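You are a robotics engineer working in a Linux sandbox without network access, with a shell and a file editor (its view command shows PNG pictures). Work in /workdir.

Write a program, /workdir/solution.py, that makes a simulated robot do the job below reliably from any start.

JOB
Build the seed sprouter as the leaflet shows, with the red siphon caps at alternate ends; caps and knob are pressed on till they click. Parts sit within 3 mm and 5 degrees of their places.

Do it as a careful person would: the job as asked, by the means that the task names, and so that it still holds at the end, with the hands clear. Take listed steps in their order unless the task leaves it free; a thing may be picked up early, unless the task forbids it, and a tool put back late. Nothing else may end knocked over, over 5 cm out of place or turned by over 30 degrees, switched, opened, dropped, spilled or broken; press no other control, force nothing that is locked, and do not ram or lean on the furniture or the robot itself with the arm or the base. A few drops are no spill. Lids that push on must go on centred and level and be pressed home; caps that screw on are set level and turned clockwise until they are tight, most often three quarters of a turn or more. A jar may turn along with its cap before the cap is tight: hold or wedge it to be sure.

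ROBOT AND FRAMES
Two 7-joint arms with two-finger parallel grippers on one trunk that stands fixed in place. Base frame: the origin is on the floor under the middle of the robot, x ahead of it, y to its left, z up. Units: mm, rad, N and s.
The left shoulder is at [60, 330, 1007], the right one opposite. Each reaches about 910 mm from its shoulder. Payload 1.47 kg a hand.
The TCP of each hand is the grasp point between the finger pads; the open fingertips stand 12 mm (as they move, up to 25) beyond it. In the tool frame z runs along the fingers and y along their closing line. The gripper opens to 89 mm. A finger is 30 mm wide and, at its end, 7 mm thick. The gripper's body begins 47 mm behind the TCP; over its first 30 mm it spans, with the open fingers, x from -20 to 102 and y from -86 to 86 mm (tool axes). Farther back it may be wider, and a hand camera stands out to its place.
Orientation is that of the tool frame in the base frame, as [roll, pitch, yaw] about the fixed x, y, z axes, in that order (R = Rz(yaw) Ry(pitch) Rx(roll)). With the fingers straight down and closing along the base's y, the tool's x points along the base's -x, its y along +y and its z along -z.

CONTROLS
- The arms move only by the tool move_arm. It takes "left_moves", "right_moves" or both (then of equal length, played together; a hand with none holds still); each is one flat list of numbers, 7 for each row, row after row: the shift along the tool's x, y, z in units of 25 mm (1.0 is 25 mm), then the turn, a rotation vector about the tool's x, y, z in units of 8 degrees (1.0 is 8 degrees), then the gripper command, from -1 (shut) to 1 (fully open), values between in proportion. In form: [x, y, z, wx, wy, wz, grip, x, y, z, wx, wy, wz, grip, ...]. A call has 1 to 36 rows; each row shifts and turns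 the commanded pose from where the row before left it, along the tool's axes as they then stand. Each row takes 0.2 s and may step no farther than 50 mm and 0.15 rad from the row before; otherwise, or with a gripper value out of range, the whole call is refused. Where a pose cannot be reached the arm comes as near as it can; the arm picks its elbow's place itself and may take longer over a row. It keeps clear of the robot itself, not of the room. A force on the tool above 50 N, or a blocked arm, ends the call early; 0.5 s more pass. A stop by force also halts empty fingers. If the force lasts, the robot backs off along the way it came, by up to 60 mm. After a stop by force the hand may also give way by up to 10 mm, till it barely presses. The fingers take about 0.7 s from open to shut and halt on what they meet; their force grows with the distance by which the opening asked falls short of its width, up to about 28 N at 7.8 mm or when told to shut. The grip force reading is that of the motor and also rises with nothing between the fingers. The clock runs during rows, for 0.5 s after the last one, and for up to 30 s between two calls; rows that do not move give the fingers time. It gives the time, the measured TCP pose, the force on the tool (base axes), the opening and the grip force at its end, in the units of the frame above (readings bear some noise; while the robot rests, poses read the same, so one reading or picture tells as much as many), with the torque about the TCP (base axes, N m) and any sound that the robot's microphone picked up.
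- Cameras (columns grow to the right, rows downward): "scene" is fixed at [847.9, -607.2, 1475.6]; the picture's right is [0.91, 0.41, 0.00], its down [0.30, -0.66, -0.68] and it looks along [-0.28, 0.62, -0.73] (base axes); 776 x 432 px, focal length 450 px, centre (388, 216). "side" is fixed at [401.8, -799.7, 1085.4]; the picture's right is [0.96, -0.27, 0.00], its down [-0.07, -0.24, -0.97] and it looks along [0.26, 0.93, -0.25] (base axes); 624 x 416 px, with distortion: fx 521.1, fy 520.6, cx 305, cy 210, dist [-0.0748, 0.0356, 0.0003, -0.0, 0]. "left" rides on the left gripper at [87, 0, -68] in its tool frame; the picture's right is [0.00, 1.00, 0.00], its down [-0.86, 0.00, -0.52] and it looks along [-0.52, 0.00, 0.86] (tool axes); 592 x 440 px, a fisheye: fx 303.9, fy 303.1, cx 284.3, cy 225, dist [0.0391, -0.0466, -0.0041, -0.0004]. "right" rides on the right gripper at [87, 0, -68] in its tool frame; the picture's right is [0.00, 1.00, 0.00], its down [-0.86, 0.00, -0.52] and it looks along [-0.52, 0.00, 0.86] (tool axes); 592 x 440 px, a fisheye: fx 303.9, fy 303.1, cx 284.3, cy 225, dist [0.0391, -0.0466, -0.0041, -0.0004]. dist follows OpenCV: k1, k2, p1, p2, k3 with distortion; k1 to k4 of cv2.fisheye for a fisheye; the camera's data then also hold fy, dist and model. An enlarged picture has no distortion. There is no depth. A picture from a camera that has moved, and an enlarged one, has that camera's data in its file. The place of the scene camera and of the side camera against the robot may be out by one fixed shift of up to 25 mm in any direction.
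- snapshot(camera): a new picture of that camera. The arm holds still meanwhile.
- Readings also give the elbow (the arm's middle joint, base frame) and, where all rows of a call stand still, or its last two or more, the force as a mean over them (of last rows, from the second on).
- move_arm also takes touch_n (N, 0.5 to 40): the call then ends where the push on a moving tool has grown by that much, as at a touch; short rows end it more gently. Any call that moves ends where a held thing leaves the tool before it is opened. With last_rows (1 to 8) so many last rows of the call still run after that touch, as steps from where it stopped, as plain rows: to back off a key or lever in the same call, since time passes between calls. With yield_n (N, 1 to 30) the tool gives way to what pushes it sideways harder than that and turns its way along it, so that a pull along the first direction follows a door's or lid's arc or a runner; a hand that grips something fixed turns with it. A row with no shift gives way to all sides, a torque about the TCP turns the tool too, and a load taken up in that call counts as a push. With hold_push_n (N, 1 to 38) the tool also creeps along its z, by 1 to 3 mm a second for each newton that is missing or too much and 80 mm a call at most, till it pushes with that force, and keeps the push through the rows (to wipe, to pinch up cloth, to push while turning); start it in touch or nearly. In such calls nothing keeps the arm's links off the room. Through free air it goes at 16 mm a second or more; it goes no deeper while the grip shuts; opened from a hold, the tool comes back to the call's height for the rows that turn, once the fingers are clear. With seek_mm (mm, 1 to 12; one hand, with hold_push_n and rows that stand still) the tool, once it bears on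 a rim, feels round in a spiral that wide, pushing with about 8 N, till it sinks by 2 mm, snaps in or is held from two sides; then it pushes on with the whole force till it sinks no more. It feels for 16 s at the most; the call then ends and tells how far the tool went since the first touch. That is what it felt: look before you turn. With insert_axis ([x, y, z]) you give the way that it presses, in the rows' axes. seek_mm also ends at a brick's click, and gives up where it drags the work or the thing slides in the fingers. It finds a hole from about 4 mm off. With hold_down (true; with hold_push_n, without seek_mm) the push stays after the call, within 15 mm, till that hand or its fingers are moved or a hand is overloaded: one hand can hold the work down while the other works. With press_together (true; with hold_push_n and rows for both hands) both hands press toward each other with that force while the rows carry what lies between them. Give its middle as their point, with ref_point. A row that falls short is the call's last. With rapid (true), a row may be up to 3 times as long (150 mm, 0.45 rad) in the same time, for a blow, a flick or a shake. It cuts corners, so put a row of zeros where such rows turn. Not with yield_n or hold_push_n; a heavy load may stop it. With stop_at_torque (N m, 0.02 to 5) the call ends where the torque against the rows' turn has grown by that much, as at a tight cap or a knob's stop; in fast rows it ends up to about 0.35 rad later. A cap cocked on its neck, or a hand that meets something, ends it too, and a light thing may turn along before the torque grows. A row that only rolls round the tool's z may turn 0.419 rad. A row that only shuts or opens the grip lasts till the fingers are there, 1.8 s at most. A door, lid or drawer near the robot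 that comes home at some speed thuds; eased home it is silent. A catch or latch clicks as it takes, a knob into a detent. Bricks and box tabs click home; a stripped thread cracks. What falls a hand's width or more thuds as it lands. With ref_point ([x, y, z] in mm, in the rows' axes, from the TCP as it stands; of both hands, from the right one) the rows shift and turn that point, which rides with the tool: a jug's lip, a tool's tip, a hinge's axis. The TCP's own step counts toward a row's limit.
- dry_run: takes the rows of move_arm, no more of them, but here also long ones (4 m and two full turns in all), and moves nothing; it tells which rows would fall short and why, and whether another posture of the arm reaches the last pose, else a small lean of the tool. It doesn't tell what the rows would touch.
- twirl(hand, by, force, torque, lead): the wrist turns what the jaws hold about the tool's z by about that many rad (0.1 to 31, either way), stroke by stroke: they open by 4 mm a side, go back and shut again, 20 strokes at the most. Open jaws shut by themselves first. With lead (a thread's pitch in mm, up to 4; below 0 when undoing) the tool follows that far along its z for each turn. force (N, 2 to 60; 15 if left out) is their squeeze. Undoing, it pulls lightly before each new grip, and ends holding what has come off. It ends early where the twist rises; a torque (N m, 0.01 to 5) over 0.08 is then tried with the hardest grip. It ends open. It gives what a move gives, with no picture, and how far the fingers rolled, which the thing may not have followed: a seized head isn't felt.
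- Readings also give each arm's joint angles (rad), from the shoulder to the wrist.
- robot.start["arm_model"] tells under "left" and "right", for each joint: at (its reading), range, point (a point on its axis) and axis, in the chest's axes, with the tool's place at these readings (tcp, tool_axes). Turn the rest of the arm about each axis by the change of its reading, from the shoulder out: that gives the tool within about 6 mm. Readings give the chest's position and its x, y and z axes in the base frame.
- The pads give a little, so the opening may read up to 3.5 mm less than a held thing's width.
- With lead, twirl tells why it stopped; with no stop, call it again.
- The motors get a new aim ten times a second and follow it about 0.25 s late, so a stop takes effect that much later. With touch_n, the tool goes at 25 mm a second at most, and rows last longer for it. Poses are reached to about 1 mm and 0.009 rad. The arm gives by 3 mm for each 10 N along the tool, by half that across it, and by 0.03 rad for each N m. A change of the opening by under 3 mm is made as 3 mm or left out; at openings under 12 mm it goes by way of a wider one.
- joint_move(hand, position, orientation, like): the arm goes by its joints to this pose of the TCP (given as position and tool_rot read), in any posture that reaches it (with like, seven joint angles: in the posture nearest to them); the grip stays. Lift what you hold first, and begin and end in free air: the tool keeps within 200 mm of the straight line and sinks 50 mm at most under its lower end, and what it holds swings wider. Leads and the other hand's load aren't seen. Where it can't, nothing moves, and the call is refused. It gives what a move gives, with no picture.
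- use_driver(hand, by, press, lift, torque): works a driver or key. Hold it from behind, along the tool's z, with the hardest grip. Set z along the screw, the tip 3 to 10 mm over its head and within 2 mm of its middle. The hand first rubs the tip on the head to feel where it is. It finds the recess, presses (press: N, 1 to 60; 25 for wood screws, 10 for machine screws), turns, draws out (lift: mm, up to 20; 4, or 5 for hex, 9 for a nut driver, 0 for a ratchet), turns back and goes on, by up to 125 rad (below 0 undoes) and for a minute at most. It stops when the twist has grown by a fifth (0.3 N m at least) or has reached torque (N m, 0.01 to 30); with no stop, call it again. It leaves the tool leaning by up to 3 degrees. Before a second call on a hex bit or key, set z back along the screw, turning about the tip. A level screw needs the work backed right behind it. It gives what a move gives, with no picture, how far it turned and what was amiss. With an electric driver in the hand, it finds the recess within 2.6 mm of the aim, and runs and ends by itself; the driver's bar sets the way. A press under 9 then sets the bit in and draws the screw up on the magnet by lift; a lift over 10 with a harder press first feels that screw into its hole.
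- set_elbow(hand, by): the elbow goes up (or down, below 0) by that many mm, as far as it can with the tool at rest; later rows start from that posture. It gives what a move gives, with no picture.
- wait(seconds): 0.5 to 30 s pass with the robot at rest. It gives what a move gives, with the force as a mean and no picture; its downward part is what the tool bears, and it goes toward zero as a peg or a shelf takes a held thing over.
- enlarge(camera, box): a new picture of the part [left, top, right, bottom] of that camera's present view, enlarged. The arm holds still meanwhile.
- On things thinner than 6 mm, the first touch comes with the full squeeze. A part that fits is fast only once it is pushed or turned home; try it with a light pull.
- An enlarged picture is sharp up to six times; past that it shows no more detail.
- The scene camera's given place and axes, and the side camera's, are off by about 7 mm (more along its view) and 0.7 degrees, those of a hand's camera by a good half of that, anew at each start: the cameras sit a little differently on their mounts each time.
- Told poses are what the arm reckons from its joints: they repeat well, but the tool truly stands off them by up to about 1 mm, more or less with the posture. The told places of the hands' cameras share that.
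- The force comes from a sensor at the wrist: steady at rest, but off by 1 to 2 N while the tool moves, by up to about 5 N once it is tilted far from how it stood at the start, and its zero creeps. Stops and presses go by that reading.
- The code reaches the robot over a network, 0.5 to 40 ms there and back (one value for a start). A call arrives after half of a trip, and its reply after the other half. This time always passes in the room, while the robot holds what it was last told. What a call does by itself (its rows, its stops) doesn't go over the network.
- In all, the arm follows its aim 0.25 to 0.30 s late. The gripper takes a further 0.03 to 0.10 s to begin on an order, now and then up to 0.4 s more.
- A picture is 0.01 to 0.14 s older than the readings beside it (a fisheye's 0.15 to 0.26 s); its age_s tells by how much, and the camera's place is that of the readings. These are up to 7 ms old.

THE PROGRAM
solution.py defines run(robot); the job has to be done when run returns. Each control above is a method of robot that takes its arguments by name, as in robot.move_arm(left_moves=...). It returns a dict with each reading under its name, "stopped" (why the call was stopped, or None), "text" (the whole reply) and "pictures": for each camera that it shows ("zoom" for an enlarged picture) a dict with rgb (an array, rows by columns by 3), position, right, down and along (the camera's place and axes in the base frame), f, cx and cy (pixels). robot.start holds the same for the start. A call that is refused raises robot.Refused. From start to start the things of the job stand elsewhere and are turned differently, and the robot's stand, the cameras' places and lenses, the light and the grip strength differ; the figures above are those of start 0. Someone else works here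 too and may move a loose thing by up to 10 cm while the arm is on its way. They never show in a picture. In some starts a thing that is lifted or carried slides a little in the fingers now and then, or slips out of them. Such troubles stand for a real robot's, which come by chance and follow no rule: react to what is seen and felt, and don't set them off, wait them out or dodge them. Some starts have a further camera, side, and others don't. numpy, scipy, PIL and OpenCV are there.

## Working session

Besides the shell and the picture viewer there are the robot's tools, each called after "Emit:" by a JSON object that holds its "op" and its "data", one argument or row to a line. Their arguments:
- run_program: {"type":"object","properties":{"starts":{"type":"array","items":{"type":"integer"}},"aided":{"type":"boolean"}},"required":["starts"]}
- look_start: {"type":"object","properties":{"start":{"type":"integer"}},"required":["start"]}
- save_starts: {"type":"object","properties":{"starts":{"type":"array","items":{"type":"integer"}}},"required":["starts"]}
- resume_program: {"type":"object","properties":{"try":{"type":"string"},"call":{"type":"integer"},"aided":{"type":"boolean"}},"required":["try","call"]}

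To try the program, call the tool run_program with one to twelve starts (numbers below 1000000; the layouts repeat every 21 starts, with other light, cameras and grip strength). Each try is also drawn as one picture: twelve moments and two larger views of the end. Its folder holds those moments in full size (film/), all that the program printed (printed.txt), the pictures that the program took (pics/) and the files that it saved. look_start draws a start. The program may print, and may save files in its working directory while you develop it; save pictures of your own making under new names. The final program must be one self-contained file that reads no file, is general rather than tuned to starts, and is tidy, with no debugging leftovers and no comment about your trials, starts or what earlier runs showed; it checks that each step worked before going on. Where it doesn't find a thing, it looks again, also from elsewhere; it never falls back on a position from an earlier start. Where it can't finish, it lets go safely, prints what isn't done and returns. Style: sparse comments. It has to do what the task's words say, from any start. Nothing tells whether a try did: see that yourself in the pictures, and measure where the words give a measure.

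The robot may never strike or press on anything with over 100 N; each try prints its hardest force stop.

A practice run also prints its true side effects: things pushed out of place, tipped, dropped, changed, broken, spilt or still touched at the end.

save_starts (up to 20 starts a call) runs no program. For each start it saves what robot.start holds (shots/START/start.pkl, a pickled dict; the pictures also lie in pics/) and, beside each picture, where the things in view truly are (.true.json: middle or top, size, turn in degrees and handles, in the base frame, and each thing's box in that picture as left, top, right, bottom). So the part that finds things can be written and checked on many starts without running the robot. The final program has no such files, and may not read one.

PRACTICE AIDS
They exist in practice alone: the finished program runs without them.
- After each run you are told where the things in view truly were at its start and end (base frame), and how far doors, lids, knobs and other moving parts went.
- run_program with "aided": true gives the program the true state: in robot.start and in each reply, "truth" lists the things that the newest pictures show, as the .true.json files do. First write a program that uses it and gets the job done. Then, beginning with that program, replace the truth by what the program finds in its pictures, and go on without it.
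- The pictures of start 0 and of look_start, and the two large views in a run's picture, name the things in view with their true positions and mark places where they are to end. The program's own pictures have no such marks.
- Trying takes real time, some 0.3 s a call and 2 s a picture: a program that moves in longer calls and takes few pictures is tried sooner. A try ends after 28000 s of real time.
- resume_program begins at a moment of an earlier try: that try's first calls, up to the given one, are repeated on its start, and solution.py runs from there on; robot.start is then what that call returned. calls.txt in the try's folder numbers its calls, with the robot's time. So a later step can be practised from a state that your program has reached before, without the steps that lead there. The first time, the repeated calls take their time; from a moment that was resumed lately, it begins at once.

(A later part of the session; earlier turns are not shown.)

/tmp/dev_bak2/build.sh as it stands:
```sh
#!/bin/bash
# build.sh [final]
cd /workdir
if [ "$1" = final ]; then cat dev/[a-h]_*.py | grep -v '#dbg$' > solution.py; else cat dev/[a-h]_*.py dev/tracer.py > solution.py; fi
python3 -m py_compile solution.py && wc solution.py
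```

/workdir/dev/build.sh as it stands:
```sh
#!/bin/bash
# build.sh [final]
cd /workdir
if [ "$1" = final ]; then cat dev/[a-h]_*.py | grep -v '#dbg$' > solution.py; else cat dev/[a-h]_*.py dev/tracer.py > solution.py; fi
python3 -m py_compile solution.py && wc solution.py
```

```bash
cd /workdir; cat dev/c_vision.py dev/d_survey.py
```

```text
# Pictures and the fitting of shapes to their edges.

def ramp(x, low, high):
    return np.clip((x - low) / (high - low), 0, 1)


def likeness(rgb, colour):
    """How well colours match a named one, from 0 to 1."""
    r, g, b = np.moveaxis(np.log(np.maximum(rgb, 0) + 8.0), -1, 0)
    if colour == "green":
        return ramp(np.minimum(g - r, g - b), 0.06, 0.2)
    if colour == "blue":
        return ramp(np.minimum(b - r - 0.15, b - g), 0.05, 0.2)
    if colour == "red":
        return ramp(r - np.maximum(g, b), 0.55, 0.85)
    if colour == "pink":
        return ramp(r - g - np.abs(g - b), 0.08, 0.2)
    if colour == "wood":
        return ramp(r - b, 0.2, 0.33) * ramp(r - g, 0.0, 0.08) * ramp(r - g, 0.6, 0.45) * ramp(g - b, 0.05, 0.15)
    if colour == "black":
        return ramp(np.maximum(np.maximum(r, g), b), 4.2, 3.9)
    spread = np.maximum(np.maximum(r, g), b) - np.minimum(np.minimum(r, g), b)
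    return ramp(spread, 0.33, 0.18) * ramp(g, 3.6, 4.0)


def white_balance(rgb):
    """Gains that make the palest surfaces in a picture an even light grey."""
    logs = np.log(rgb.reshape(-1, 3)[::3] + 1.0)
    logs = logs[logs.max(1) < np.log(250)]
    pale = logs[logs[:, 2] > np.percentile(logs[:, 2], 75)]
    cast = pale - pale[:, 1:2]
    pale = pale[np.abs(cast - np.median(cast, 0)).max(1) < 0.12]
    return 160 / np.exp(pale.mean(0))


def camera_pose(picture):
    axes = np.array([picture["right"], picture["down"], picture["along"]], float).T
    return pose(picture["position"], Rotation.from_matrix(axes).as_matrix())


class View:
    """A picture with the pose of its camera (in the base frame, or in the tool's for a held thing)."""

    def __init__(self, picture, camera, hand=(), balance=1.0):
        self.picture, self.camera, self.hand = picture, camera, hand
        self.rgb = np.minimum(picture["rgb"] * balance, 255 * np.min(balance)).astype(np.float32)
        self.eye = camera[:3, 3]
        self.blurs = {}
        self.balance = balance  #dbg

    def project(self, P):
        c = self.picture
        x, y, z = np.moveaxis((np.asarray(P, float) - self.eye) @ self.camera[:3, :3], -1, 0)
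        if c.get("model") == "fisheye":
            r = np.hypot(x, y) + 1e-9
            t = np.minimum(np.arctan2(r, z), 1.3)
            scale = t * np.polyval([*c["dist"][::-1], 1], t * t) / r
        else:
            scale = 1 / np.maximum(z, 1e-3)
        return np.stack([c["cx"] - 0.5 + c["f"] * x * scale, c["cy"] - 0.5 + c.get("fy", c["f"]) * y * scale], -1)

    def shows(self, uv, border=2):
        h, w = self.rgb.shape[:2]
        return (uv > border).all(-1) & (uv < (w - 1 - border, h - 1 - border)).all(-1)

    def sample(self, uv, blur=0.0):
        blur = round(2 * blur) / 2
        if blur not in self.blurs:
            self.blurs[blur] = cv2.GaussianBlur(self.rgb, (0, 0), blur) if blur else self.rgb
        uv = np.clip(uv, -9, 9999).astype(np.float32)
        return cv2.remap(self.blurs[blur], uv[..., 0], uv[..., 1], cv2.INTER_LINEAR, borderMode=cv2.BORDER_REPLICATE)

    def hidden(self, P, boxes):
        """Whether one of the boxes (pose, half sizes) stands between the camera and each point."""
        out = np.zeros(P.shape[:-1], bool)
        for T, half in boxes:
            eye = apply(inv(T), self.eye)
            ray = apply(inv(T), P) - eye
            ray = np.where(np.abs(ray) < 1e-9, 1e-9, ray)
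            a, b = (-half - eye) / ray, (half - eye) / ray
            enter, leave = np.minimum(a, b).max(-1), np.maximum(a, b).min(-1)
            out |= (enter < leave) & (enter < 1) & (leave > 0)
        return out


def edge_clues(view, shape, T, reach, boxes):
    """Seeks steps in colour within reach (mm) of each visible edge.

    Gives how each edge moves with the pose, the steps' offsets (both in mm across the line of
    sight), the steps' weights, the size of a pixel, and which edges were used.
    """
    local = (shape.start + shape.end) / 2
    sight = unit(apply(inv(T), view.eye) - local)
    facing1, facing2 = (shape.n1 * sight).sum(1) > 0, (shape.n2 * sight).sum(1) > 0
    contour = facing1 != facing2
    P = apply(T, local)
    a, b = view.project(apply(T, shape.start)), view.project(apply(T, shape.end))
    used = (contour | (facing1 & shape.sharp)) & view.shows(a) & view.shows(b) & (np.linalg.norm(b - a, axis=1) > 0.7)
    used &= ~view.hidden(P, [*boxes, *view.hand])
    if reach > 7:
        used &= contour & ~shape.inner
    index = np.flatnonzero(used)
    if not len(index):
        return np.zeros((0, 6)), np.zeros((0, 4)), np.zeros((0, 4)), np.zeros(0), index
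    local, P, a, b = local[index], P[index], a[index], b[index]
    outer = (contour & ~shape.inner)[index]
    across = unit(b - a)[:, ::-1] * (1, -1)
    centre = view.project(P)
    grad = np.stack([((view.project(P + 0.1 * e) - centre) * across).sum(1) * 10 for e in T[:3, :3].T], 1)
    n1, n2 = shape.n1[index], shape.n2[index]
    outward = np.where(contour[index, None], n1 + n2, (n1 - n2) * np.where(n1[:, 2:] < n2[:, 2:], 1, -1))
    sign = np.where((grad * outward).sum(1) < 0, -1, 1)[:, None]
    pixel = 1 / np.linalg.norm(grad, axis=1)
    across, grad = across * sign, grad * sign * pixel[:, None]
    step = max(reach / np.median(pixel), 4.0) / 20
    blur = max(0.5, 0.7 * step)
    margin = int(np.ceil(2.0 * max(step, 1.0) / step))
    offsets = np.arange(-20 - margin, 21 + margin) * step
    spots = a[:, None] + (b - a)[:, None] * np.linspace(0.1, 0.9, 7)[:, None]
    uv = spots[:, :, None] + across[:, None, None] * offsets[:, None]
    profile = view.sample(uv.reshape(-1, len(offsets), 2), blur).reshape(len(index), 7, -1, 3).mean(1)
    half = max(1, int(round(0.8 / step)))
    mid = np.arange(margin, margin + 41)
    slope = profile[:, mid + half] - profile[:, mid - half]
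    change = np.linalg.norm(slope, axis=2)
    contrast = change / (np.linalg.norm(profile[:, mid], axis=2) + 40)
    match = likeness(profile, shape.colour)
    inside, outside = match[:, mid - margin], match[:, mid + margin]
    if shape.round:
        deeper = offsets[mid] - shape.half[0] / 10 / pixel[:, None]
        deeper = view.sample(centre[:, None] + across[:, None] * deeper[..., None], blur)
        inside = np.maximum(inside, likeness(deeper, shape.colour))
    lit_from_above = np.where(slope.sum(2) < 0, 1.0, 0.4)
    gate = np.where(outer[:, None], inside * (1 - outside * (0.85 if reach > 7 else 0.6)),
                    np.minimum(inside, outside) * lit_from_above)
    low, top, high = change[:, :-2], change[:, 1:-1], change[:, 2:]
    peak = (top > low) & (top >= high)
    shift = np.where(peak, 0.5 * (low - high) / np.minimum(low - 2 * top + high, -1e-6), 0)
    weight = peak * (gate * contrast ** 2 / (contrast ** 2 + 0.06 ** 2))[:, 1:-1]
    where = (offsets[mid[1:-1]] + shift * step) * pixel[:, None]
    best = np.argsort(-weight, axis=1)[:, :4]
    where, weight = np.take_along_axis(where, best, 1), np.take_along_axis(weight, best, 1)
    return np.c_[grad, np.cross(local, grad)], where, weight, pixel, index


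def spread(shift, height, tilt, turn):
    """Confidence in a pose from its uncertainties in mm and degrees, as an inverse covariance."""
    return np.diag(1 / np.r_[shift, shift, height, np.radians([tilt, tilt, turn])] ** 2)


def seen_from(T, trust):
    """The confidence in a part's pose, given that in the pose of a frame in which the part is at T."""
    R, p = T[:3, :3], T[:3, 3]
    carry = np.block([[R, np.cross(p, R.T).T], [0 * R, R]])
    return carry.T @ trust @ carry


class Fit:
    """The pose at which a shape's edges best match those in the views, starting from a guess."""

    def __init__(self, views, shape, guess, trust, reaches, boxes=(), start=None, tries=60):
        random = np.random.default_rng(0)
        self.shape, self.pose = shape, guess if start is None else start
        for stage, reach in enumerate(reaches, 1):
            clues = [edge_clues(view, shape, self.pose, reach, boxes) for view in views]
            J, where, weight, pixel, self.edges = map(np.concatenate, zip(*clues))
            before = offset(guess, self.pose)
            room = np.linalg.inv(J.T @ J / max(len(J), 1) * (4 / reach) ** 2 + trust)
            d = random.standard_normal((1 if stage == len(reaches) else tries, 6)) @ np.linalg.cholesky(room).T
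            d *= np.linspace(0, 1.2, len(d))[:, None]
            for share in (0.25, 0.18, 0.13, 0.1, 0.08, 0.08):
                sigma = np.maximum(share * reach, 0.6 * pixel)
                miss = where - (d @ J.T)[..., None]
                odds = weight * np.exp(-0.5 * (miss / sigma[:, None]) ** 2)
                total = odds.sum(2)
                miss = (odds * miss).sum(2) / (total + 1e-9)
                support = total / (total + 0.15)
                w = support / (1.5 * sigma) ** 2
                info = J.T @ (J * w[..., None])
                pull = (w * miss) @ J - (before + d) @ trust
                d = d + np.linalg.solve(info + trust, pull[..., None])[..., 0]
            merit = np.log1p(odds.max(2) / 0.15).sum(1) - ((before + d) @ trust * (before + d)).sum(1)
            best = np.argmax(merit)
            self.pose = self.pose @ nudge(d[best])
        self.count = len(self.edges)
        self.info, self.miss, self.support, self.merit = info[best], miss[best], support[best], merit[best]
        self.score = self.support.sum() / max(self.count, 20 * len(views) ** 0.5)


# Finding the parts in pictures taken from above.

CELL = 2.0
CLOSE = (12, 8, 5, 3, 1.5, 1.2)
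GRID = np.dstack(np.meshgrid(np.arange(430, 961, CELL), np.arange(-640, 900, CELL), indexing="ij"))


def plan_views(views, z, boxes, stride=1):
    """The pictures laid out on the plane at height z, and how far each can be trusted there."""
    grid = GRID[::stride, ::stride]
    P = np.dstack([grid, np.full(grid.shape[:2], z)]).astype(np.float32)
    for view in views:
        coarse = P[::3, ::3]
        sight = unit(coarse - view.eye)
        seen = (sight @ view.camera[:3, 2] > 0.58) & ~view.hidden(coarse, [*boxes, *view.hand])
        trust = cv2.resize(seen * np.clip(-sight[..., 2], 0, 1) ** 4, P.shape[1::-1])
        uv = view.project(P)
        yield view.sample(uv), trust * view.shows(uv)


def colour_map(views, colour, z, boxes=(), stride=1):
    total = weight = 0
    for rgb, trust in plan_views(views, z, boxes, stride):
        total, weight = total + likeness(rgb, colour) * trust, weight + trust
    return (total / (weight + 1e-3)).astype(np.float32)


def footprint(T, half, margin=0.0):
    return (np.abs((GRID - T[:2, 3]) @ rot(UP * yaw_of(T))[:2, :2]) < np.add(half[:2], margin)).all(-1)


def match_rectangle(image, half, border, yaws, cell=CELL, penalty=0.6):
    """For each cell, how well a filled rectangle with an empty border fits there, and at which turn."""
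    n = int((np.hypot(*half) + border) / cell) + 2
    xy = np.dstack(np.mgrid[-n:n + 1, -n:n + 1]) * cell
    scores = []
    for yaw in yaws:
        outside = (np.abs(xy @ rot(UP * yaw)[:2, :2]) - half).max(-1)
        inner, ring = outside < 0, (outside > border / 3) & (outside < border)
        kernel = inner / inner.sum() - penalty * ring / ring.sum()
        scores.append(cv2.filter2D(image, -1, kernel.astype(np.float32), borderType=cv2.BORDER_CONSTANT))
    return np.max(scores, 0), np.asarray(yaws)[np.argmax(scores, 0)]


def rectangles(image, half, border, z, count, least, stride=2, penalty=0.6):
    image = image.copy()
    found = []
    for _ in range(count):
        score, yaw = match_rectangle(image[::stride, ::stride], half, border, np.radians(np.arange(0, 180, 5)),
                                     CELL * stride, penalty)
        for T in found:
            score[footprint(T, half, min(half) + 4)[::stride, ::stride]] = 0
        cell = np.unravel_index(np.argmax(score), score.shape)
        if score[cell] < least:
            break
        found.append(flat(*GRID[::stride, ::stride][cell], z, yaw[cell]))
        image[footprint(found[-1], half, 4)] = 0
    return found


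def find_board(views):
    """The pose of the board's underside, with x across it and away from the robot."""
    best = (-1, None)
    for z in np.arange(690, 830, 10):
        wood = colour_map(views, "wood", z, stride=3)
        score, yaw = match_rectangle(wood, BOARD.half[:2], 24, np.radians(np.arange(-8, 9, 2)), 3 * CELL, 1.0)
        cell = np.unravel_index(np.argmax(score), score.shape)
        if score[cell] > best[0]:
            best = score[cell], flat(*GRID[::3, ::3][cell], z - BOARD.height, yaw[cell])
    fit = Fit(views, BOARD, best[1], spread(15, 15, 0.05, 2), (20, 12, 8, 8))
    if fit.score < 0.25:
        raise Trouble("the board is not in sight")
    return flat(*fit.pose[:3, 3], yaw_of(fit.pose))


def fit_leaning(views, shape, guess, boxes=()):
    """Fits a part that may be leaning off the board's edge or on something."""
    trust = spread(15, 8, 10, 12)
    starts = [guess @ pose(shape.middle) @ pose(R=rot(np.radians(lean))) @ pose(-shape.middle)
              for lean in ((0, 0, 0), (12, 0, 0), (-12, 0, 0), (0, 12, 0), (0, -12, 0))]
    fits = [Fit(views, shape, guess, trust, (14, 9, 6, 4, 3), boxes, start, 20) for start in starts]
    return max(fits, key=lambda fit: fit.merit)


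def find_stack(views, shape, last):
    """The pose of the stack's top part, near where it last stood and turned about the same way; unchanged if it is covered."""
    z = last[2, 3]
    image = colour_map(views, shape.colour, z + 0.8 * shape.height) * footprint(last, shape.half, 130)
    guesses = [last, *rectangles(image, shape.half[:2], 16, z, 2, 0.2)]
    fit = max((Fit(views, shape, T, spread(12, 1.5, 0.5, 8), (14, 9, 6, 4, 3)) for T in guesses), key=lambda fit: fit.score)
    note("find_stack", fit.score, fit.pose[:3, 3])  #dbg
    if fit.score < 0.3:
        return last
    return flat(*fit.pose[:2, 3], z, yaw_of(last) + wrap(yaw_of(fit.pose) - yaw_of(last), np.pi))


def find_cloth(views, board):
    """The cells off the board that a checked cloth covers."""
    checks = (colour_map(views, "pink", board[2, 3] + 20) > 0.4) & ~footprint(board, BOARD.half, 10)
    checks &= cv2.blur(checks.astype(np.float32), (35, 35)) > 0.12
    return cv2.morphologyEx(checks.astype(np.uint8), cv2.MORPH_CLOSE, cv2.getStructuringElement(cv2.MORPH_ELLIPSE, (19, 19))) > 0


def blobs(views, shape, z, boxes, free):
    """Places where something of a small part's colour and size shows, the best first."""
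    found = []
    size = np.pi * shape.half[0] ** 2 / CELL ** 2
    for rgb, trust in plan_views(views, z + 4, boxes):
        mask = (likeness(rgb, shape.colour) > 0.5) & (trust > 0.15)
        count, _, stats, centres = cv2.connectedComponentsWithStats(mask.astype(np.uint8))
        for (*_, area), (column, row) in zip(stats[1:], centres[1:]):
            cell = int(round(row)), int(round(column))
            if 0.15 * size < area < 3.5 * size and free[cell]:
                found.append((min(area / size, 1) * trust[cell], GRID[cell]))
    places = []
    for _, xy in sorted(found, key=lambda item: -item[0]):
        if all(np.linalg.norm(xy - other) > 1.7 * shape.half[0] for other in places):
            places.append(xy)
    return [flat(*xy, z + 4 - shape.height / 2) for xy in places]


def seek(views, shape, z, free, boxes, count):
    """Fits of a shape to the things of its colour and size that rest at about a height."""
    if shape.round:
        return [Fit(views, shape, T, spread(8, 10, 1, 1), (10, 8, 4, 3), boxes) for T in blobs(views, shape, z, boxes, free)]
    if shape is DIVIDER:
        guesses = rectangles(colour_map(views, "white", z + 24, boxes) * free, (2.5, 44), 14, z, count + 1, 0.15, 1, 0.8)
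        return [Fit(views, shape, T, spread(6, 2, 2, 5), (6, 4, 3), boxes) for T in guesses]
    image = colour_map(views, shape.colour, z + 0.6 * shape.height, boxes) * free
    guesses = rectangles(image, shape.half[:2], min(16, shape.half[0]), z, count + 1, 0.35, 1 + (shape is not FLAT_DIVIDER))
    return [fit_leaning(views, shape, T, boxes) for T in guesses]


def find_parts(views, board, cloth, wanted, stack):
    """Fits of the loose parts on the board and the table, the likeliest of each kind first."""
    z = board[2, 3] + BOARD.height
    boxes = [stack] if stack else []
    free = ~footprint(board @ pose((BOARD.half[0] + 115, 0, 0)), (100, 200))
    if stack:
        free &= ~footprint(*stack, 6)
    found = []

    def keep(fits, least):
        for fit in sorted(fits, key=lambda fit: -fit.score):
            others = [other for other in found if other.shape.kind is fit.shape.kind]
            apart = all(np.linalg.norm(fit.pose[:2, 3] - other.pose[:2, 3]) > 12 for other in others)
            if fit.score > least and apart and len(others) < wanted[fit.shape.kind] + 3 * (fit.shape.half[0] < 20):
                found.append(fit)

    for shape in (TRAY, TANK):
        keep(seek(views, shape, z, free, boxes, wanted[shape]) if wanted[shape] else [], 0.2)
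    white = colour_map(views, "white", z + 12, boxes) * free * footprint(board, BOARD.half, -3)
    keep([max((fit_leaning(views, shape, T, boxes) for shape in (BASIN, LID)), key=lambda fit: fit.score)
          for T in rectangles(white, LID.half[:2], 16, z, 3, 0.3)], 0.3)
    for fit in found:
        boxes.append(fit.shape.box(fit.pose, 4 * (fit.shape is not LID)))
    bare = free & ~np.any([footprint(fit.pose, fit.shape.half, 5) for fit in found], 0)
    open_top = free & ~np.any([footprint(fit.pose, fit.shape.half, 5) for fit in found if fit.shape is not LID], 0)
    if wanted[DIVIDER]:
        keep([*seek(views, DIVIDER, z, bare & footprint(board, BOARD.half, -25), boxes, wanted[DIVIDER]),
              *seek(views, FLAT_DIVIDER, z, bare & footprint(board, BOARD.half, -3), boxes, 1)], 0.18)
    for shape, region in ((CAP, open_top & ~cloth), (KNOB, open_top)):
        keep(seek(views, shape, z, region, boxes, 1) if wanted[shape] else [], 0.1)
    return found


def find_fallen(views, kind, top, z, boxes):
    """The fit of a part that has fallen onto the stack, if there is one."""
    free = footprint(top, BASIN.half, 60 if kind in STACKED else 0)
    fits = [fit for shape in kind.ways[:1 if kind.round else None] for fit in seek(views, shape, z, free, boxes, 0)]
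    note("fallen", [(fit.score, fit.pose[:3, 3]) for fit in fits])  #dbg
    return sorted((fit for fit in fits if fit.score > (0.35 if kind in STACKED else 0.22)), key=lambda fit: fit.score)[-1:]


def fit_round(view, kind, xy, ground, doubt, boxes):
    """Fits a cap or knob that stands upright, stands on its head or lies on its side."""
    upright, inverted, lying = kind.ways
    fits = [Fit([view], shape, flat(*xy, ground), spread(8, doubt, 0.5, 0.5), CLOSE, boxes) for shape in (upright, inverted)]
    turns = np.linspace(0, TURN, 16, endpoint=False)
    circle = np.c_[np.cos(turns), np.sin(turns), 0 * turns]
    hole, rim = (np.median(view.sample(view.project(apply(fits[1].pose, circle * r + UP * kind.height))[None], 1).max(2))
                 for r in (2, 0.55 * kind.half[0] + 2))
    sides = [Fit([view], lying, flat(*xy, ground, yaw), spread(8, doubt, 2, 15), CLOSE, boxes, tries=30) for yaw in turns]
    note("sides", hole / rim, np.array([f.merit for f in fits]), max(f.merit for f in sides))  #dbg
    if max(fit.merit for fit in sides) > max(fit.merit for fit in fits):
        return max(sides, key=lambda fit: fit.merit)
    return fits[int(hole < 0.65 * rim)]


def post_end(view, T):
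    """How much more the tray's +x end looks like the post than the other end: a bright top, dark beside it."""
    turns = np.linspace(0, TURN, 16, endpoint=False)
    circle = np.c_[np.cos(turns), np.sin(turns), 0 * turns]
    spots = np.array([(x, y, 0) for x in np.arange(-2, 2.1, 0.5) for y in np.arange(-2, 2.1, 0.5)])
    marks = []
    for end in (1, -1):
        centres = POST * (end, 1, 1) + spots[:, None]
        top, *rings = (np.log(view.sample(view.project(apply(T, centres + r * circle)), 0.5)[..., 1] + 8)
                       for r in (1.8, 3.6, 4.2, 4.8))
        drop = top - np.min(rings, 0)
        marks.append(np.median(np.minimum(drop[:, :8], drop[:, 8:]), 1).max())
    return marks[0] - marks[1]
```

```bash
cd /workdir; cat dev/e_arm.py dev/f_plan.py; cat dev/t.py; dev/build.sh
```

```text
# The arms.

ROW = np.r_[[25.0] * 3, [np.radians(8)] * 3]
WRIST, WRIST_OFFSET, UPPER_ARM, FOREARM = 247.0, 76.0, 297.7, 351.2
HOME_JOINTS = [0.0, -0.7, 0.0, 2.43, 0.0, 1.24, 0.0]


def gaps(first, second):
    """The distance (at least) between each box of one list and each of another; below 0 where they overlap."""
    (A, p), (B, q) = (map(np.array, zip(*boxes)) for boxes in (first, second))
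    R = np.einsum("nji,mjk->nmki", A[:, :3, :3], B[:, :3, :3])
    t = np.einsum("nji,nmj->nmi", A[:, :3, :3], B[:, :3, 3] - A[:, None, :3, 3])
    own = np.broadcast_to(np.eye(3), R.shape)
    crossed = np.cross(own[:, :, :, None], R[:, :, None]).reshape(*t.shape[:2], 9, 3)
    axes = np.concatenate([own, R, unit(crossed + 1e-6)], 2)
    apart = np.abs(axes @ t[..., None]) - np.abs(axes) @ p[:, None, :, None]
    return (apart - np.abs(axes @ R.swapaxes(2, 3)) @ q[..., None]).max((2, 3))


def between(A, B, step, turn=0.13):
    """Poses on the straight way from A to B, without A."""
    shift, w = B[:3, 3] - A[:3, 3], offset(A, B)[3:]
    count = int(np.ceil(max(np.linalg.norm(shift) / step, np.linalg.norm(w) / turn, 0.5)))
    return [pose(A[:3, 3] + shift * t, A[:3, :3] @ rot(w * t)) for t in np.arange(1, count + 1) / count]


class Arm:
    def __init__(self, robot, name):
        self.robot, self.name = robot, name
        self.side = 1 if name == "left" else -1
        start = robot.start
        chest = pose(start["chest position"], np.array(start["chest axes"]).T)
        self.shoulder = apply(chest, start["arm_model"][name]["point"][0])
        self.home = pose(self.shoulder + (320, 0, 50), hand_down(180, 10))
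        self.heard = ""
        self.read(start)
        self.aim, self.opening = self.tcp, OPEN
        self.lens = start["pictures"][name]
        self.mount = inv(self.tcp) @ camera_pose(self.lens)
        self.balance, self.calibrated = 1.0, False
        self.load, self.held = None, None
        self.ground, self.axis = None, None

    def read(self, reply):
        own = {key.split("_", 1)[1]: value for key, value in reply.items() if key.startswith(self.name + "_")}
        self.tcp = pose(own["position"], Rotation.from_euler("xyz", own["tool_rot"]).as_matrix())
        self.force, self.gap = np.array(own["contact_force"]), own["finger_gap"]
        self.skew = np.abs(np.subtract(own["joint angles"], HOME_JOINTS))
        self.stopped = reply["stopped"]
        self.heard += str(reply.get("heard") or "")
        if reply.get("heard"): note("HEARD", reply["heard"])  #dbg

    def twist(self, T):
        """The roll of the wrist, from where the camera points at the shoulder."""
        x, y, _ = apply(inv(T), self.shoulder)
        return self.side * np.arctan2(y, x) % TURN

    def strain(self, T):
        """How near a pose is to the arm's limits: 0 is easy, 1 is out of reach."""
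        x, y, z = apply(inv(T), self.shoulder)
        out, along = np.hypot(x, y) - WRIST_OFFSET, -z - WRIST
        stretch = np.clip(np.hypot(out, along), 200, UPPER_ARM + FOREARM - 1)
        bend = np.arctan2(out, along) - np.arccos((FOREARM ** 2 + stretch ** 2 - UPPER_ARM ** 2) / (2 * FOREARM * stretch))
        twist = np.degrees(self.twist(T))
        return max(ramp(stretch, 590, 640), ramp(stretch, 300, 240), ramp(bend, 0.85, 0.55), ramp(abs(twist - 170), 95, 148))

    def within_reach(self, T):
        """The pose itself, or the same one drawn in toward the shoulder until the arm can take it."""
        inward = unit((self.shoulder - T[:3, 3]) * (1, 1, 0))
        nearer = (shifted(T, inward * d) for d in range(0, 200, 8))
        return next((P for P in nearer if self.strain(P) < 0.97), T)

    def bulk(self, T):
        """Boxes round the hand behind its fingers, its camera, the wrist and the forearm."""
        parts = [((69, 0, -98), (49, 28, 52)), ((-5, 0, -115), (47, 60, 38)), ((0, 0, -225), (48, 48, 75))]
        inward = unit(apply(inv(T), self.shoulder) * (1, 1, 0))
        wrist = apply(T, inward * WRIST_OFFSET - UP * WRIST)
        x, y, _ = self.shoulder - wrist
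        forearm = flat(*wrist, np.arctan2(y, x)) @ pose((110, 0, 0)), np.array([160.0, 50, 50])
        return [forearm, *((T @ pose(c), np.array(half, float)) for c, half in parts)]

    def body(self, T, gap):
        return hand_boxes(T, gap)[1:] + self.bulk(T)

    def volume(self, T):
        return self.body(T, max(self.gap, self.opening)) + self.carried(T)

    def carried(self, T):
        return [self.load.shape.box(T @ self.held)] if self.load else []

    def sweep(self, A, B):
        """Poses from A to B that turn the way round which the wrist allows."""
        bearing = [np.arctan2(*(T[:3, 3] - self.shoulder)[1::-1]) for T in (A, B)]
        about = self.side * (self.twist(B) - self.twist(A)) + bearing[1] - bearing[0]
        about += wrap(yaw_of(B @ inv(A)) - about)
        rest = rotvec((rot(UP * about) @ A[:3, :3]).T @ B[:3, :3])
        shift = B[:3, 3] - A[:3, 3]
        count = int(max(np.linalg.norm(shift) / 34, (abs(about) + np.linalg.norm(rest)) / 0.12)) + 1
        return [pose(A[:3, 3] + shift * t, rot(UP * about * t) @ A[:3, :3] @ rot(rest * t))
                for t in np.arange(1, count + 1) / count]

    def rows(self, way):
        grip = 2 * self.opening / OPEN - 1
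        rows = [np.r_[offset(A, B) / ROW, grip] for A, B in zip([self.aim, *way], way)]
        return [{self.name + "_moves": np.concatenate(rows[i:i + 36]).tolist()} for i in range(0, len(rows), 36)]

    def follow(self, poses, step=45.0, rest=2, **options):
        """Moves through the poses; tells whether something stopped the hand."""
        way = [self.aim]
        for T in poses:
            way += between(way[-1], T, step)
        for rows in self.rows(way[1:] + way[-1:] * rest):
            self.read(self.robot.move_arm(**rows, **options))
            if self.stopped:
                break
        self.aim = way[-1]
        if self.stopped:
            passed = [T for A, B in zip(way, way[1:] + way[-1:]) for T in between(A, B, step / 12, 0.02)]
            self.aim = min(passed, key=lambda T: np.linalg.norm(T[:3, 3] - self.tcp[:3, 3]))
        miss = offset(self.aim, self.tcp)
        note("move", self.name, way[-1][:3, 3], miss * DEG, self.force, self.gap, (self.stopped or "")[:70], options)  #dbg
        if np.linalg.norm(miss[:3]) > 9 + 0.4 * np.linalg.norm(self.force) or np.linalg.norm(miss[3:]) > 0.08:
            note("STRAYED")  #dbg
            self.aim = self.tcp
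            if not self.stopped:
                raise Trouble(f"the {self.name} arm fell short")
        return bool(self.stopped)

    def unwind(self):
        """Goes home by the joints, into the posture from which the arm reaches best."""
        angles = Rotation.from_matrix(self.home[:3, :3]).as_euler("xyz").tolist()
        self.read(self.robot.joint_move(hand=self.name, position=self.home[:3, 3].tolist(), orientation=angles,
                                        like=HOME_JOINTS))
        self.aim = self.tcp if self.stopped else self.home
        note("unwind", self.name, offset(self.home, self.tcp) * DEG, self.skew, self.stopped)  #dbg

    def shift(self, v, **options):
        return self.follow([shifted(self.aim, v)], **options)

    def lower(self, distance, force=3.0, step=2.0):
        return self.shift(-UP * distance, step=step, rest=1, touch_n=force)

    def align(self, T, tolerance=0.5):
        """Goes to a pose close by, and corrects what the joints fall short of it."""
        for _ in range(3):
            miss = offset(self.tcp, T)
            if np.linalg.norm(miss[:3] * (1, 1, 0.5)) < tolerance and np.linalg.norm(miss[3:]) < 0.012:
                return
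            if self.follow([self.aim @ nudge(miss)], step=15.0):
                raise Trouble("the hand met something")

    def press(self, limit, done):
        """Presses down by steps, giving way sideways, until done() or the force is at its limit; then eases off."""
        rest, start = self.force, self.aim
        inward = unit(self.shoulder[:2] - start[:2, 3])
        step = np.clip(limit / 8, 1, 2.5)
        for _ in range(25):
            push = self.force - rest
            if done() or push[2] > limit:
                break
            self.shift(np.r_[push[:2] / 3.5 + 0.12 * step * inward * (push[2] > 2), -step], rest=1)
        reached = done()
        self.follow([at_height(start, self.tcp[2, 3])], step=4.0)
        return reached or done()

    def grip(self, opening):
        self.opening = opening
        self.follow([], rest=3)

    def holds(self, shape):
        return -min(2.0, shape.width / 2) < self.gap - shape.width < 1.5

    def view(self, picture, T):
        hand = hand_boxes(T, self.gap) + self.carried(T)
        return View(picture, T @ self.mount, hand, self.balance)

    def picture(self, points=None, margin=0.0):
        """A picture from the hand's camera; enlarged to the points, with a margin in mm, if any are given."""
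        if points is None:
            return self.robot.snapshot(camera=self.name)["pictures"][self.name]
        whole = self.view(self.lens, self.tcp)
        size = np.array(whole.rgb.shape[1::-1])
        uv = np.clip(whole.project(points), 0, size)
        half = np.ptp(uv, axis=0).max() / 2 + margin * self.lens["f"] / np.linalg.norm(points - whole.eye, axis=1).mean()
        half = int(np.clip(half, 38, size[1] / 2))
        u, v = np.clip((uv.min(0) + uv.max(0)) / 2, half, size - half).astype(int).tolist()
        return self.robot.enlarge(camera=self.name, box=[u - half, v - half, u + half, v + half])["pictures"]["zoom"]

    def look(self, points=None, margin=0.0):
        return self.view(self.picture(points, margin), self.tcp)

    def calibrate(self):
        """Finds how the camera sits on its mount from the outline of the open fingers, and its colour cast."""
        picture = self.picture(apply(self.tcp, FINGERS.start), 8)
        self.balance = white_balance(self.picture()["rgb"])
        fit = Fit([View(picture, self.mount, (), self.balance)], FINGERS, np.eye(4), spread(8, 8, 0.4, 0.4), (12, 8, 5, 3, 1.5, 1))
        note("fingers", self.name, fit.score, offset(np.eye(4), fit.pose) * DEG)  #dbg
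        if fit.score < 0.55:
            return False
        self.mount = inv(fit.pose) @ self.mount
        return True


# What stands where, and how the hands get to it.

ORDER = [TRAY, DIVIDER, CAP] * 3 + [TANK, LID, KNOB]
LEANS = (0, 8, -8, 16, -16, 24, -24, 32, 40)
REGRASP = 1.3


class Part:
    def __init__(self, shape, T):
        self.shape, self.pose = shape, T
        self.known = False

    @property
    def centre(self):
        return apply(self.pose, self.shape.middle)

    @property
    def toppled(self):
        return self.shape is not self.shape.kind


def tool_on(grip, lean):
    """The tool's pose in a part's frame; a leaning hand holds a small part near the low corner of its pads."""
    x, y, z, yaw, room, _ = grip
    R = hand_down(yaw, lean)
    along = -np.sign(lean) * min(room, abs(lean))
    z += (PAD - abs(along)) * np.sin(np.radians(abs(lean)))
    return pose((x, y, z) - R @ (along, 0, TIP), R)


def tool_round(centre, height, yaw, lean):
    """The tool's pose that pinches the middle of a small part, at a height over the ground, from any side."""
    R, sin, cos = hand_down(yaw, lean), np.sin(np.radians(abs(lean))), np.cos(np.radians(lean))
    along = np.clip(PAD - (height - 1 - 3 * cos) / (sin + 1e-6), 0, 10)
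    depth = (height - 1 - (PAD - along) * sin) / cos
    return pose(centre - R @ (-np.sign(lean) * along, 0, TIP - depth), R)


def lowest_tip(T):
    return apply(T, [(-PAD, 0, TIP), (PAD, 0, TIP)])[:, 2].min()


class Scene:
    def __init__(self):
        self.board = None
        self.loose = []
        self.holders, self.cloth = [], np.zeros((0, 2))
        self.stack, self.top = [], None
        self.divided, self.lean = False, np.zeros(2)

    @property
    def ground(self):
        return self.board[2, 3] + BOARD.height

    def without(self, *parts):
        rest = copy.copy(self)
        rest.loose = [part for part in self.loose if part not in parts]
        return rest

    def stack_height(self):
        """How far the underside of the stack's top part is above the board."""
        return sum(shape.height - FOOT for shape in self.stack[:-1])

    def skyline(self):
        """A height that nothing on the board reaches."""
        return -np.inf if self.board is None else self.ground + self.stack_height() + BASIN.height

    def stack_box(self, depth=0.0):
        top = self.stack[-1].height + (PIN_TOP - LID.height) * (self.stack[-1] is LID) - depth
        below = self.stack_height()
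        return self.top @ pose((0, 0, (top - below) / 2)), np.array([68, 48, (top + below) / 2])

    def stack_boxes(self):
        if not self.stack:
            return []
        shape = self.stack[-1]
        if shape is LID:
            return [self.stack_box(PIN_TOP - LID.height + 4)]
        walls = [((x, 0, 19), (1.5, 48, 19)) for x in (-66.5, 66.5)] + [((0, y, 19), (68, 1.5, 19)) for y in (-46.5, 46.5)]
        walls += [((0, 0, 19.5), (1.5, 45, 12))] * self.divided
        return [self.stack_box(shape.height), *((self.top @ pose(c), np.array(half)) for c, half in walls)]

    def over_board(self, T, margin=0.0):
        return (np.abs(apply(inv(self.board), T[:3, 3])[:2]) < BOARD.half[:2] - margin).all()

    def on_board(self, part):
        return self.over_board(part.pose) and abs(part.pose[2, 3] - self.ground) < 6

    def surfaces(self):
        """The board and the table under it."""
        return [BOARD.box(self.board), (self.board @ pose((250, 0, -50)), np.array([430.0, 900, 50]))]

    def room(self):
        """The leaflet behind the board, and the space beyond the board's ends."""
        leaflet = self.board @ pose((280, 0, 135), rot((0, np.radians(35), 0))), np.array([15.0, 200, 175])
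        ends = [(self.board @ pose((0, y, 300)), np.array([500.0, 50, 400])) for y in (-700, 680)]
        return [leaflet, *ends]

    def obstacles(self, but=None):
        parts = [part.shape.box(part.pose) for part in self.loose if part is not but]
        return self.room() + self.stack_boxes() + parts

    def effort(self, arm, T, gap, rise, obstacles):
        """How awkward it is to come down to a tool pose; infinite where it can't be done."""
        strain = max(arm.strain(T), arm.strain(raised(T, rise)))
        if strain >= 1 or gaps(arm.bulk(T), self.surfaces() + self.holders).min() < 5:
            return np.inf
        edge = self.surfaces()[:1] if lowest_tip(T) < self.ground - 5 else []
        room = gaps(arm.body(T, gap), obstacles + edge).min()
        if room < 1:
            return np.inf
        under = np.abs((self.cloth - apply(T, UP * TIP)[:2]) @ rot(UP * yaw_of(T @ pose(R=hand_down(0))))[:2, :2])
        snag = (under < (PAD + 4, gap / 2 + 10)).all(1).sum() / 25
        return strain ** 2 + 2 * ramp(room, 12, 0) ** 2 + 0.02 * abs(arm.twist(T) - 3) + snag

    def plan(self, part, targets, arms):
< truncated lines 322-354 >
...        heights = [lowest(T, rise + (min(A[2, 3], B[2, 3]) if arm.load else T[2, 3])) for T in straight[1:-1]]
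            heights = maximum_filter1d([A[2, 3], *heights, B[2, 3]], 3)
            way = [arm.within_reach(at_height(T, z)) for T, z in zip(straight, heights)] + [B]
            way = [T for P, Q in zip([A, *way], way) if np.abs(P - Q).max() > 1e-6 for T in between(P, Q, 45)]
            if all(clear(T, least) for T in way[:-1]):
                return way
        raise Trouble("there is no clear way for the hand")

    def free_places(self, shape, yaws, but=None):
        """Poses all over the board, with the distance from each to the fixed things and to every loose part."""
        places = [at_height(self.board @ flat(x, y, 0, yaw), self.ground) for yaw in yaws
                  for y in np.arange(-330, 331, 10) for x in np.arange(-145, 140, 5 if shape in CONTAINERS else 10)]
        extent = np.abs(np.array([inv(self.board)[:3, :3] @ T[:3, :3] for T in places])) @ shape.half
        inside = np.abs(apply(inv(self.board), [T[:3, 3] for T in places]))[:, 0] + extent[:, 0] < BOARD.half[0] - 4
        places = [T for T, ok in zip(places, inside) if ok]
        boxes = [shape.box(T) for T in places]
        fixed = gaps(boxes, self.room() + self.holders + ([self.stack_box()] if self.stack else [])).min(1)
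        return places, fixed, {part: gaps(boxes, [part.shape.box(part.pose)])[:, 0] for part in self.loose if part is not but}

    def seats(self, shape):
        """The poses in which a part belongs on the stack. A tray goes on the one below end for end."""
        below = self.stack[-1]
        if shape is CAP:
            return [self.top @ flat(*POST[:2], FLOOR - 0.6)]
        if shape in (DIVIDER, KNOB):
            return [self.top @ flat(0, 0, FLOOR if shape is DIVIDER else LID.height)]
        return [self.top @ S @ flat(0, 0, below.height - FOOT, np.pi) for S in below.turns]

    def nearest(self, shape):
        parts = [part for part in self.loose if part.shape.kind is shape]
        return sorted(parts, key=lambda part: np.linalg.norm(part.pose[:2, 3] - self.top[:2, 3]))

    def rehearse(self, site, gone, arms):
        """The effort of the whole build at a site."""
        trial = self.without(*gone)
        trial.stack, trial.top = [BASIN], site
        total = 0
        for shape in ORDER:
            for part in trial.nearest(shape)[:1]:
                total += min(trial.plan(part, trial.seats(shape), arms)[0], 3)
                trial.loose.remove(part)
            if shape in STACKED:
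                trial.top, trial.stack = trial.seats(shape)[0], [*trial.stack, shape]
        return total

    def building_site(self, basin, arms):
        """A place for the basin that both arms reach, and the small parts that are in its way."""
        places, fixed, apart = self.free_places(BASIN, np.radians([90, 60, 120, 0]), basin)
        xy = np.array([T[:2, 3] for T in places])
        reach = np.max([np.linalg.norm(xy - arm.shoulder[:2], axis=1) for arm in arms], 0)
        cost = (np.maximum(reach - 620, 0) / 70) ** 3 + 0.5 * np.abs([T[0, 0] for T in places]) + 5 * ramp(fixed, 40, 15)
        near = {part: gap < (45 if part.shape is KNOB else 32) for part, gap in apart.items() if part.shape.round}
        for part, gap in apart.items():
            if part in near:
                cost += np.where(near[part], 1.2, 0.3 * ramp(gap, 70, 30))
            else:
                cost += 3 * ramp(gap, 35, 10) + 100 * (gap < 10)
        options = []
        for i in cheapest(cost, xy, 5):
            in_way = [part for part in near if near[part][i]]
            options.append((cost[i] + 0.5 * self.rehearse(places[i], [basin, *in_way], arms), places[i], in_way))
        return min(options, key=lambda option: option[0])[1:]

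    def resting_places(self, part, arms, count=3, keep_off=()):
        """Free places on the board where a part can be put down and taken up again, the handiest first."""
        shape = part.shape
        places, fixed, apart = self.free_places(shape, np.arange(0, TURN / len(shape.turns) - 0.01, TURN / 8), part)
        xy = np.array([T[:2, 3] for T in places])
        reach = np.min([np.linalg.norm(xy - arm.shoulder[:2], axis=1) for arm in arms], 0)
        gap = np.min([fixed, *apart.values()], 0)
        cost = ramp(reach, 570, 720) * 3 + 3 * ramp(gap, 45, 10) + np.linalg.norm(xy - part.pose[:2, 3], axis=1) / 300
        cost += 3 * (np.abs(apply(inv(self.board), [T[:3, 3] for T in places])[:, 0]) > BOARD.half[0] - 25)
        for box in [*keep_off, *([self.stack_box()] if self.stack else [])]:
            cost += 5 * ramp(gaps([shape.box(T) for T in places], [box])[:, 0], 70, 30)
        cost[gap < 8] = np.inf
        return [places[i] for i in cheapest(cost, np.c_[xy, [40 * yaw_of(T) for T in places]], count)]

    def handier_places(self, part, targets, arms, effort):
        """Places from which a part is brought to the targets with much less than the given effort."""
        places = self.resting_places(part, arms, 14)
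        costs = [self.without(part).plan(Part(part.shape, T), targets, arms)[0] for T in places]
        return [T for T, cost in zip(places, costs) if cost < min(effort - REGRASP, min(costs) + 0.6)]

    def tipping(self, part, arms):
        """An arm and the tool's poses to take up a toppled cap or knob and to set it down turned toward upright."""
        shape, obstacles, centre = part.shape, self.obstacles(part), part.centre
        inverted = len(shape.turns) > 1
        places = [T[:3, 3] + shape.middle for T in self.without(part).resting_places(Part(shape.kind, part.pose), arms, 8)]
        best = 8, None
        for arm, (first, last) in itertools.product(arms, ((47, -28), (-28, 47))):
            yaws = range(0, 360, 15) if inverted else [np.degrees(yaw_of(part.pose)) + 180 * (first < last)]
            takes = [tool_round(centre, shape.half[2], yaw, first) for yaw in yaws]
            costs = [self.effort(arm, A, shape.opening, 45, obstacles) for A in takes]
            A = takes[np.argmin(costs)]
            for place, yaw in itertools.product(places if min(costs) < best[0] else [], range(0, 360, 30)):
                B = pose(place, hand_down(yaw, last)) @ pose(-apply(inv(A), centre))
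                B = raised(B, max(0, self.ground - lowest_tip(B)))
                ends = [B, tool_round(place, shape.half[0], yaw, first)] if inverted else [B]
                cost = min(costs) + sum(self.effort(arm, T, shape.opening, 45, obstacles) for T in ends)
                if cost < best[0]:
                    best = cost, (arm, A, B)
        return best[1]

    def dragging(self, part, targets, arms):
        """An arm, its pose with the fingertips on a part, and a shift that brings the part to where it can be taken."""
        shape, rest = part.shape, self.without(part)
        obstacles = rest.obstacles()
        in_way = obstacles + self.holders
        least = np.minimum(gaps([shape.box(part.pose)], in_way), 4) - 1
        top = pose(apply(part.pose, UP * shape.height))
        hands = [(arm, top @ tool_on((0, 0, 0, yaw, PAD, 0), lean), abs(lean) / 25)
                 for arm in arms for yaw in range(0, 360, 30) for lean in LEANS]
        hands = [(arm, T, cost + self.effort(arm, T, 0, 45, obstacles)) for arm, T, cost in hands]
        hands = [hand for hand in hands if hand[2] < np.inf]
        best = np.inf, None
        for distance, heading in itertools.product((15, 30, 50, 80, 120), np.arange(12) * TURN / 12):
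            v = rot(UP * heading) @ (distance, 0, 0)
            way = [shape.box(T) for T in between(part.pose, shifted(part.pose, v), 10)]
            there = Part(shape, shifted(part.pose, v))
            if hands and distance / 40 < best[0] and (gaps(way, in_way) > least).all() and self.over_board(there.pose, 25):
                cost, arm, T = min(((cost + self.effort(arm, shifted(T, v), 0, 45, obstacles), arm, T) for arm, T, cost in hands),
                                   key=lambda option: option[0])
                cost = cost / 3 + distance / 40 + rest.plan(there, targets, arms)[0]
                if cost < best[0]:
                    best = cost, (arm, T, v)
        return best[1]

    def meeting(self, giver, taker):
        """The tools' poses in which one hand takes by its faces a divider that the other holds by its edges."""
        obstacles = self.obstacles(giver.load) + self.surfaces()
        held = giver.held @ FLAT_DIVIDER.frame @ pose(DIVIDER.middle)
        ways = [held @ pose(R=np.diag(signs)) @ pose(-DIVIDER.middle) for signs in ((1, 1, 1), (-1, 1, -1), (1, -1, -1), (-1, -1, 1))]
        grasps = [(D, tool_on(grip, lean), lean) for D in ways for grip in DIVIDER.grips[1:] for lean in (0, -16, 16)]
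        best = np.inf, None
        for x, y, z, yaw in itertools.product((590, 650), range(-200, 201, 100), range(100, 301, 50), (150, 180, 210)):
            A = pose((x, y, self.ground + z), hand_down(yaw) @ rot((-giver.side * np.pi / 4, 0, 0)))
            for D, G, lean in grasps:
                B = A @ D @ G
                poses = [(arm, T @ pose(-UP * back)) for arm, T in ((giver, A), (taker, B)) for back in (0, 50)]
                strain = max(arm.strain(T) for arm, T in poses)
                cost = strain + z / 400 + abs(y) / 1000 + abs(yaw - 180) / 300 + abs(lean) / 50
                if cost < best[0] and strain < 0.9 and B[2, 2] < 0:
                    hands = giver.body(A, 40), taker.body(B, 20)
                    if gaps(*hands).min() > 3 and gaps(hands[0] + hands[1], obstacles).min() > 25:
                        best = cost, (A, D, G)
        if not best[1]:
            raise Trouble("the hands can't meet")
        return best[1]


def cheapest(cost, where, count):
    """The indices of the lowest costs at places that lie apart."""
    cost, best = cost.copy(), []
    while len(best) < count and cost.min() < np.inf:
        best.append(np.argmin(cost))
        cost[np.linalg.norm(where - where[best[-1]], axis=1) < 28] = np.inf
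    return best
import pickle,glob,sys,os
for f in sorted(glob.glob('/workdir/dev/[a-h]_*.py')): exec(compile(open(f).read(),f,'exec'))
np.set_printoptions(precision=2,suppress=True,linewidth=170)
def draw(view,shape,T,fit=None,scale=1,img=None,gamma=0.7):
    im=(255*(view.rgb/255).clip(0,1)**gamma).astype('uint8') if img is None else img
    if scale!=1 and img is None: im=cv2.resize(im,None,fx=scale,fy=scale,interpolation=cv2.INTER_CUBIC)
    idx=edge_clues(view,shape,T,2,())[4]
    for i in idx:
        a,b=[(view.project(apply(T,p))+.5)*scale-.5 for p in (shape.start[i]*.75+shape.end[i]*.25,shape.start[i]*.25+shape.end[i]*.75)]
        cv2.line(im,tuple(np.int32(a*16)),tuple(np.int32(b*16)),(255,0,255),1,cv2.LINE_AA,4)
    return im
def show(ims,cols,size=None,out='/tmp/m.png'):
    if size: ims=[cv2.resize(i,(size,int(size*i.shape[0]/i.shape[1])),interpolation=cv2.INTER_AREA) for i in ims]
    h=max(i.shape[0] for i in ims); w=max(i.shape[1] for i in ims)
    W=np.zeros((h*((len(ims)+cols-1)//cols),w*cols,3),'uint8')
    for k,i in enumerate(ims): W[k//cols*h:k//cols*h+i.shape[0],k%cols*w:k%cols*w+i.shape[1]]=i
    cv2.imwrite(out,W[...,::-1])
def things(L):
    T={(t['name'],tuple(t['centre'])):t for l in L for t in l[4]}
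    return [t for k,t in sorted(T.items())]
def tpose(t): return flat(*t['centre'][:2],t['centre'][2]-t['size'][2]/2,np.radians(t['yaw']))
D=[1,1,1,57.3,57.3,57.3]
def rect(v,T,x0,x1,y0,y1,z,k=14,g=5):
    xs,ys=np.meshgrid(np.arange(x0,x1,1/k),np.arange(y1,y0,-1/k))
    im=v.sample(v.project(apply(T,np.dstack([xs,ys,xs*0+z]))))
    im=(255*(im/np.percentile(im,99.9)).clip(0,1)**.8).astype('uint8')
    for x in range(int(x0),int(x1)):
        if x%g==0: im[::4,int((x-x0)*k)]=(255,0,255)
    for y in range(int(y0)+1,int(y1)):
        if y%g==0: im[int((y1-y)*k),::4]=(255,0,255)
    return im
def fcal(L,h):
    l=[l for l in L if l[0]=='fingers' and l[1]==h][0]
    C=inv(l[2])@camera_pose(l[3]); v=View(l[3],C)
    f=Fit([v],FINGERS,np.eye(4),spread(8,8,.4,.4),(12,8,5,3,1.5,1))
    return inv(C)@inv(f.pose)@C
DEG=np.array(D)
def note(*a,**k): pass
SH={s.name:s for s in (BASIN,TRAY,TANK,LID,DIVIDER,CAP,KNOB)}
def load(run):
    return pickle.load(open(glob.glob(f'/workdir/runs/{run}/log.pkl')[0],'rb'))
def pic(L,call):
    p=dict(list(L['calls'][call][2]['pictures'].values())[0]); p['rgb']=cv2.imdecode(p['rgb'],1); return p
def fitview(L,i):
    f=L['fits'][i]; return View(pic(L,f['call']),f['camera'],f['hand'],f.get('balance',bal(L,f['call']))),SH[f['shape']].ways[f.get('way',0)],f['pose']
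def drawfit(L,i,size=500,crop=None):
    v,sh,T=fitview(L,i); im=draw(v,sh,T,scale=2)
    if crop:
        c=(v.project(apply(T,sh.middle))*2).astype(int); x,y=np.clip(c-crop,0,np.array(im.shape[1::-1])-2*crop); im=im[y:y+2*crop,x:x+2*crop]
    im=cv2.resize(im,(size,int(size*im.shape[0]/im.shape[1])),interpolation=cv2.INTER_AREA)
    cv2.putText(im,'%d %s'%(i,L['fits'][i]['line'][:34]),(4,14),0,.45,(255,255,0),1); return im

def bal(L,call):
    h=L['calls'][call][1]['camera']
    if ('bal',h) not in L:
        k=[i for i,c in enumerate(L['calls']) if c[0]=='snapshot' and c[1]['camera']==h][0]
        rgb=pic(L,k)['rgb'].reshape(-1,3)+1.
        grey = rgb[(rgb.max(1) < 1.35 * rgb.min(1)) & (rgb[:, 1] > np.median(rgb[:, 1])) & (rgb.max(1) < 250)]
        L['bal',h]=np.median(grey.mean(1, keepdims=True) / grey, 0)
    return L['bal',h]
NM={'drip basin':BASIN,'seed tray':TRAY,'water tank':TANK,'sprouter lid':LID,'divider':DIVIDER,'siphon cap':CAP,'lid knob':KNOB}
class Fake:
    def __init__(s,L): s.L,s.start,s.k=L,L['start'],0
    def _p(s,key):
        s.k+=1; return {'pictures':{key:pic(s.L,s.k-1)}}
    def snapshot(s,camera): return s._p(camera)
    def enlarge(s,camera,box): return s._p('zoom')
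def surveys(L):
    "arms, [(call, views, truth)]"
    r=Fake(L); arms={h:Arm(r,h) for h in('left','right')}; C=L['calls']
    def at(k,h):
        j=max(i for i in range(k) if C[i][0] in('move_arm','joint_move') and 'stopped' in C[i][2]); arms[h].read(C[j][2]); r.k=k
    for n in L['notes']:
        w=n.split()
        if len(w)>2 and w[1]=='fingers': at(int(w[0])-1,w[2]); arms[w[2]].calibrated=arms[w[2]].calibrate()
    out=[]; prev=0
    for n in L['notes']:
        w=n.split()
        if len(w)>2 and w[1]=='survey':
            V=[]; truth={}; eyes=[]
            for k in range(int(w[0])-1,prev-1,-1):
                if C[k][0]=='snapshot':
                    h=C[k][1]['camera']; at(k,h)
                    if arms[h].tcp[2,3]<985 or arms[h].gap<80: break
                    if any(np.linalg.norm(arms[h].tcp[:3,3]-e)<5 for e in eyes): continue
                    eyes.append(arms[h].tcp[:3,3]); V.append(arms[h].look())
                    for t in C[k][2].get('truth',[]): truth[t['name'],tuple(t['centre'])]=t
            out.append((int(w[0]),V[::-1],list(truth.values()))); prev=int(w[0])
    return arms,out
 1763 10845 85213 solution.py
```

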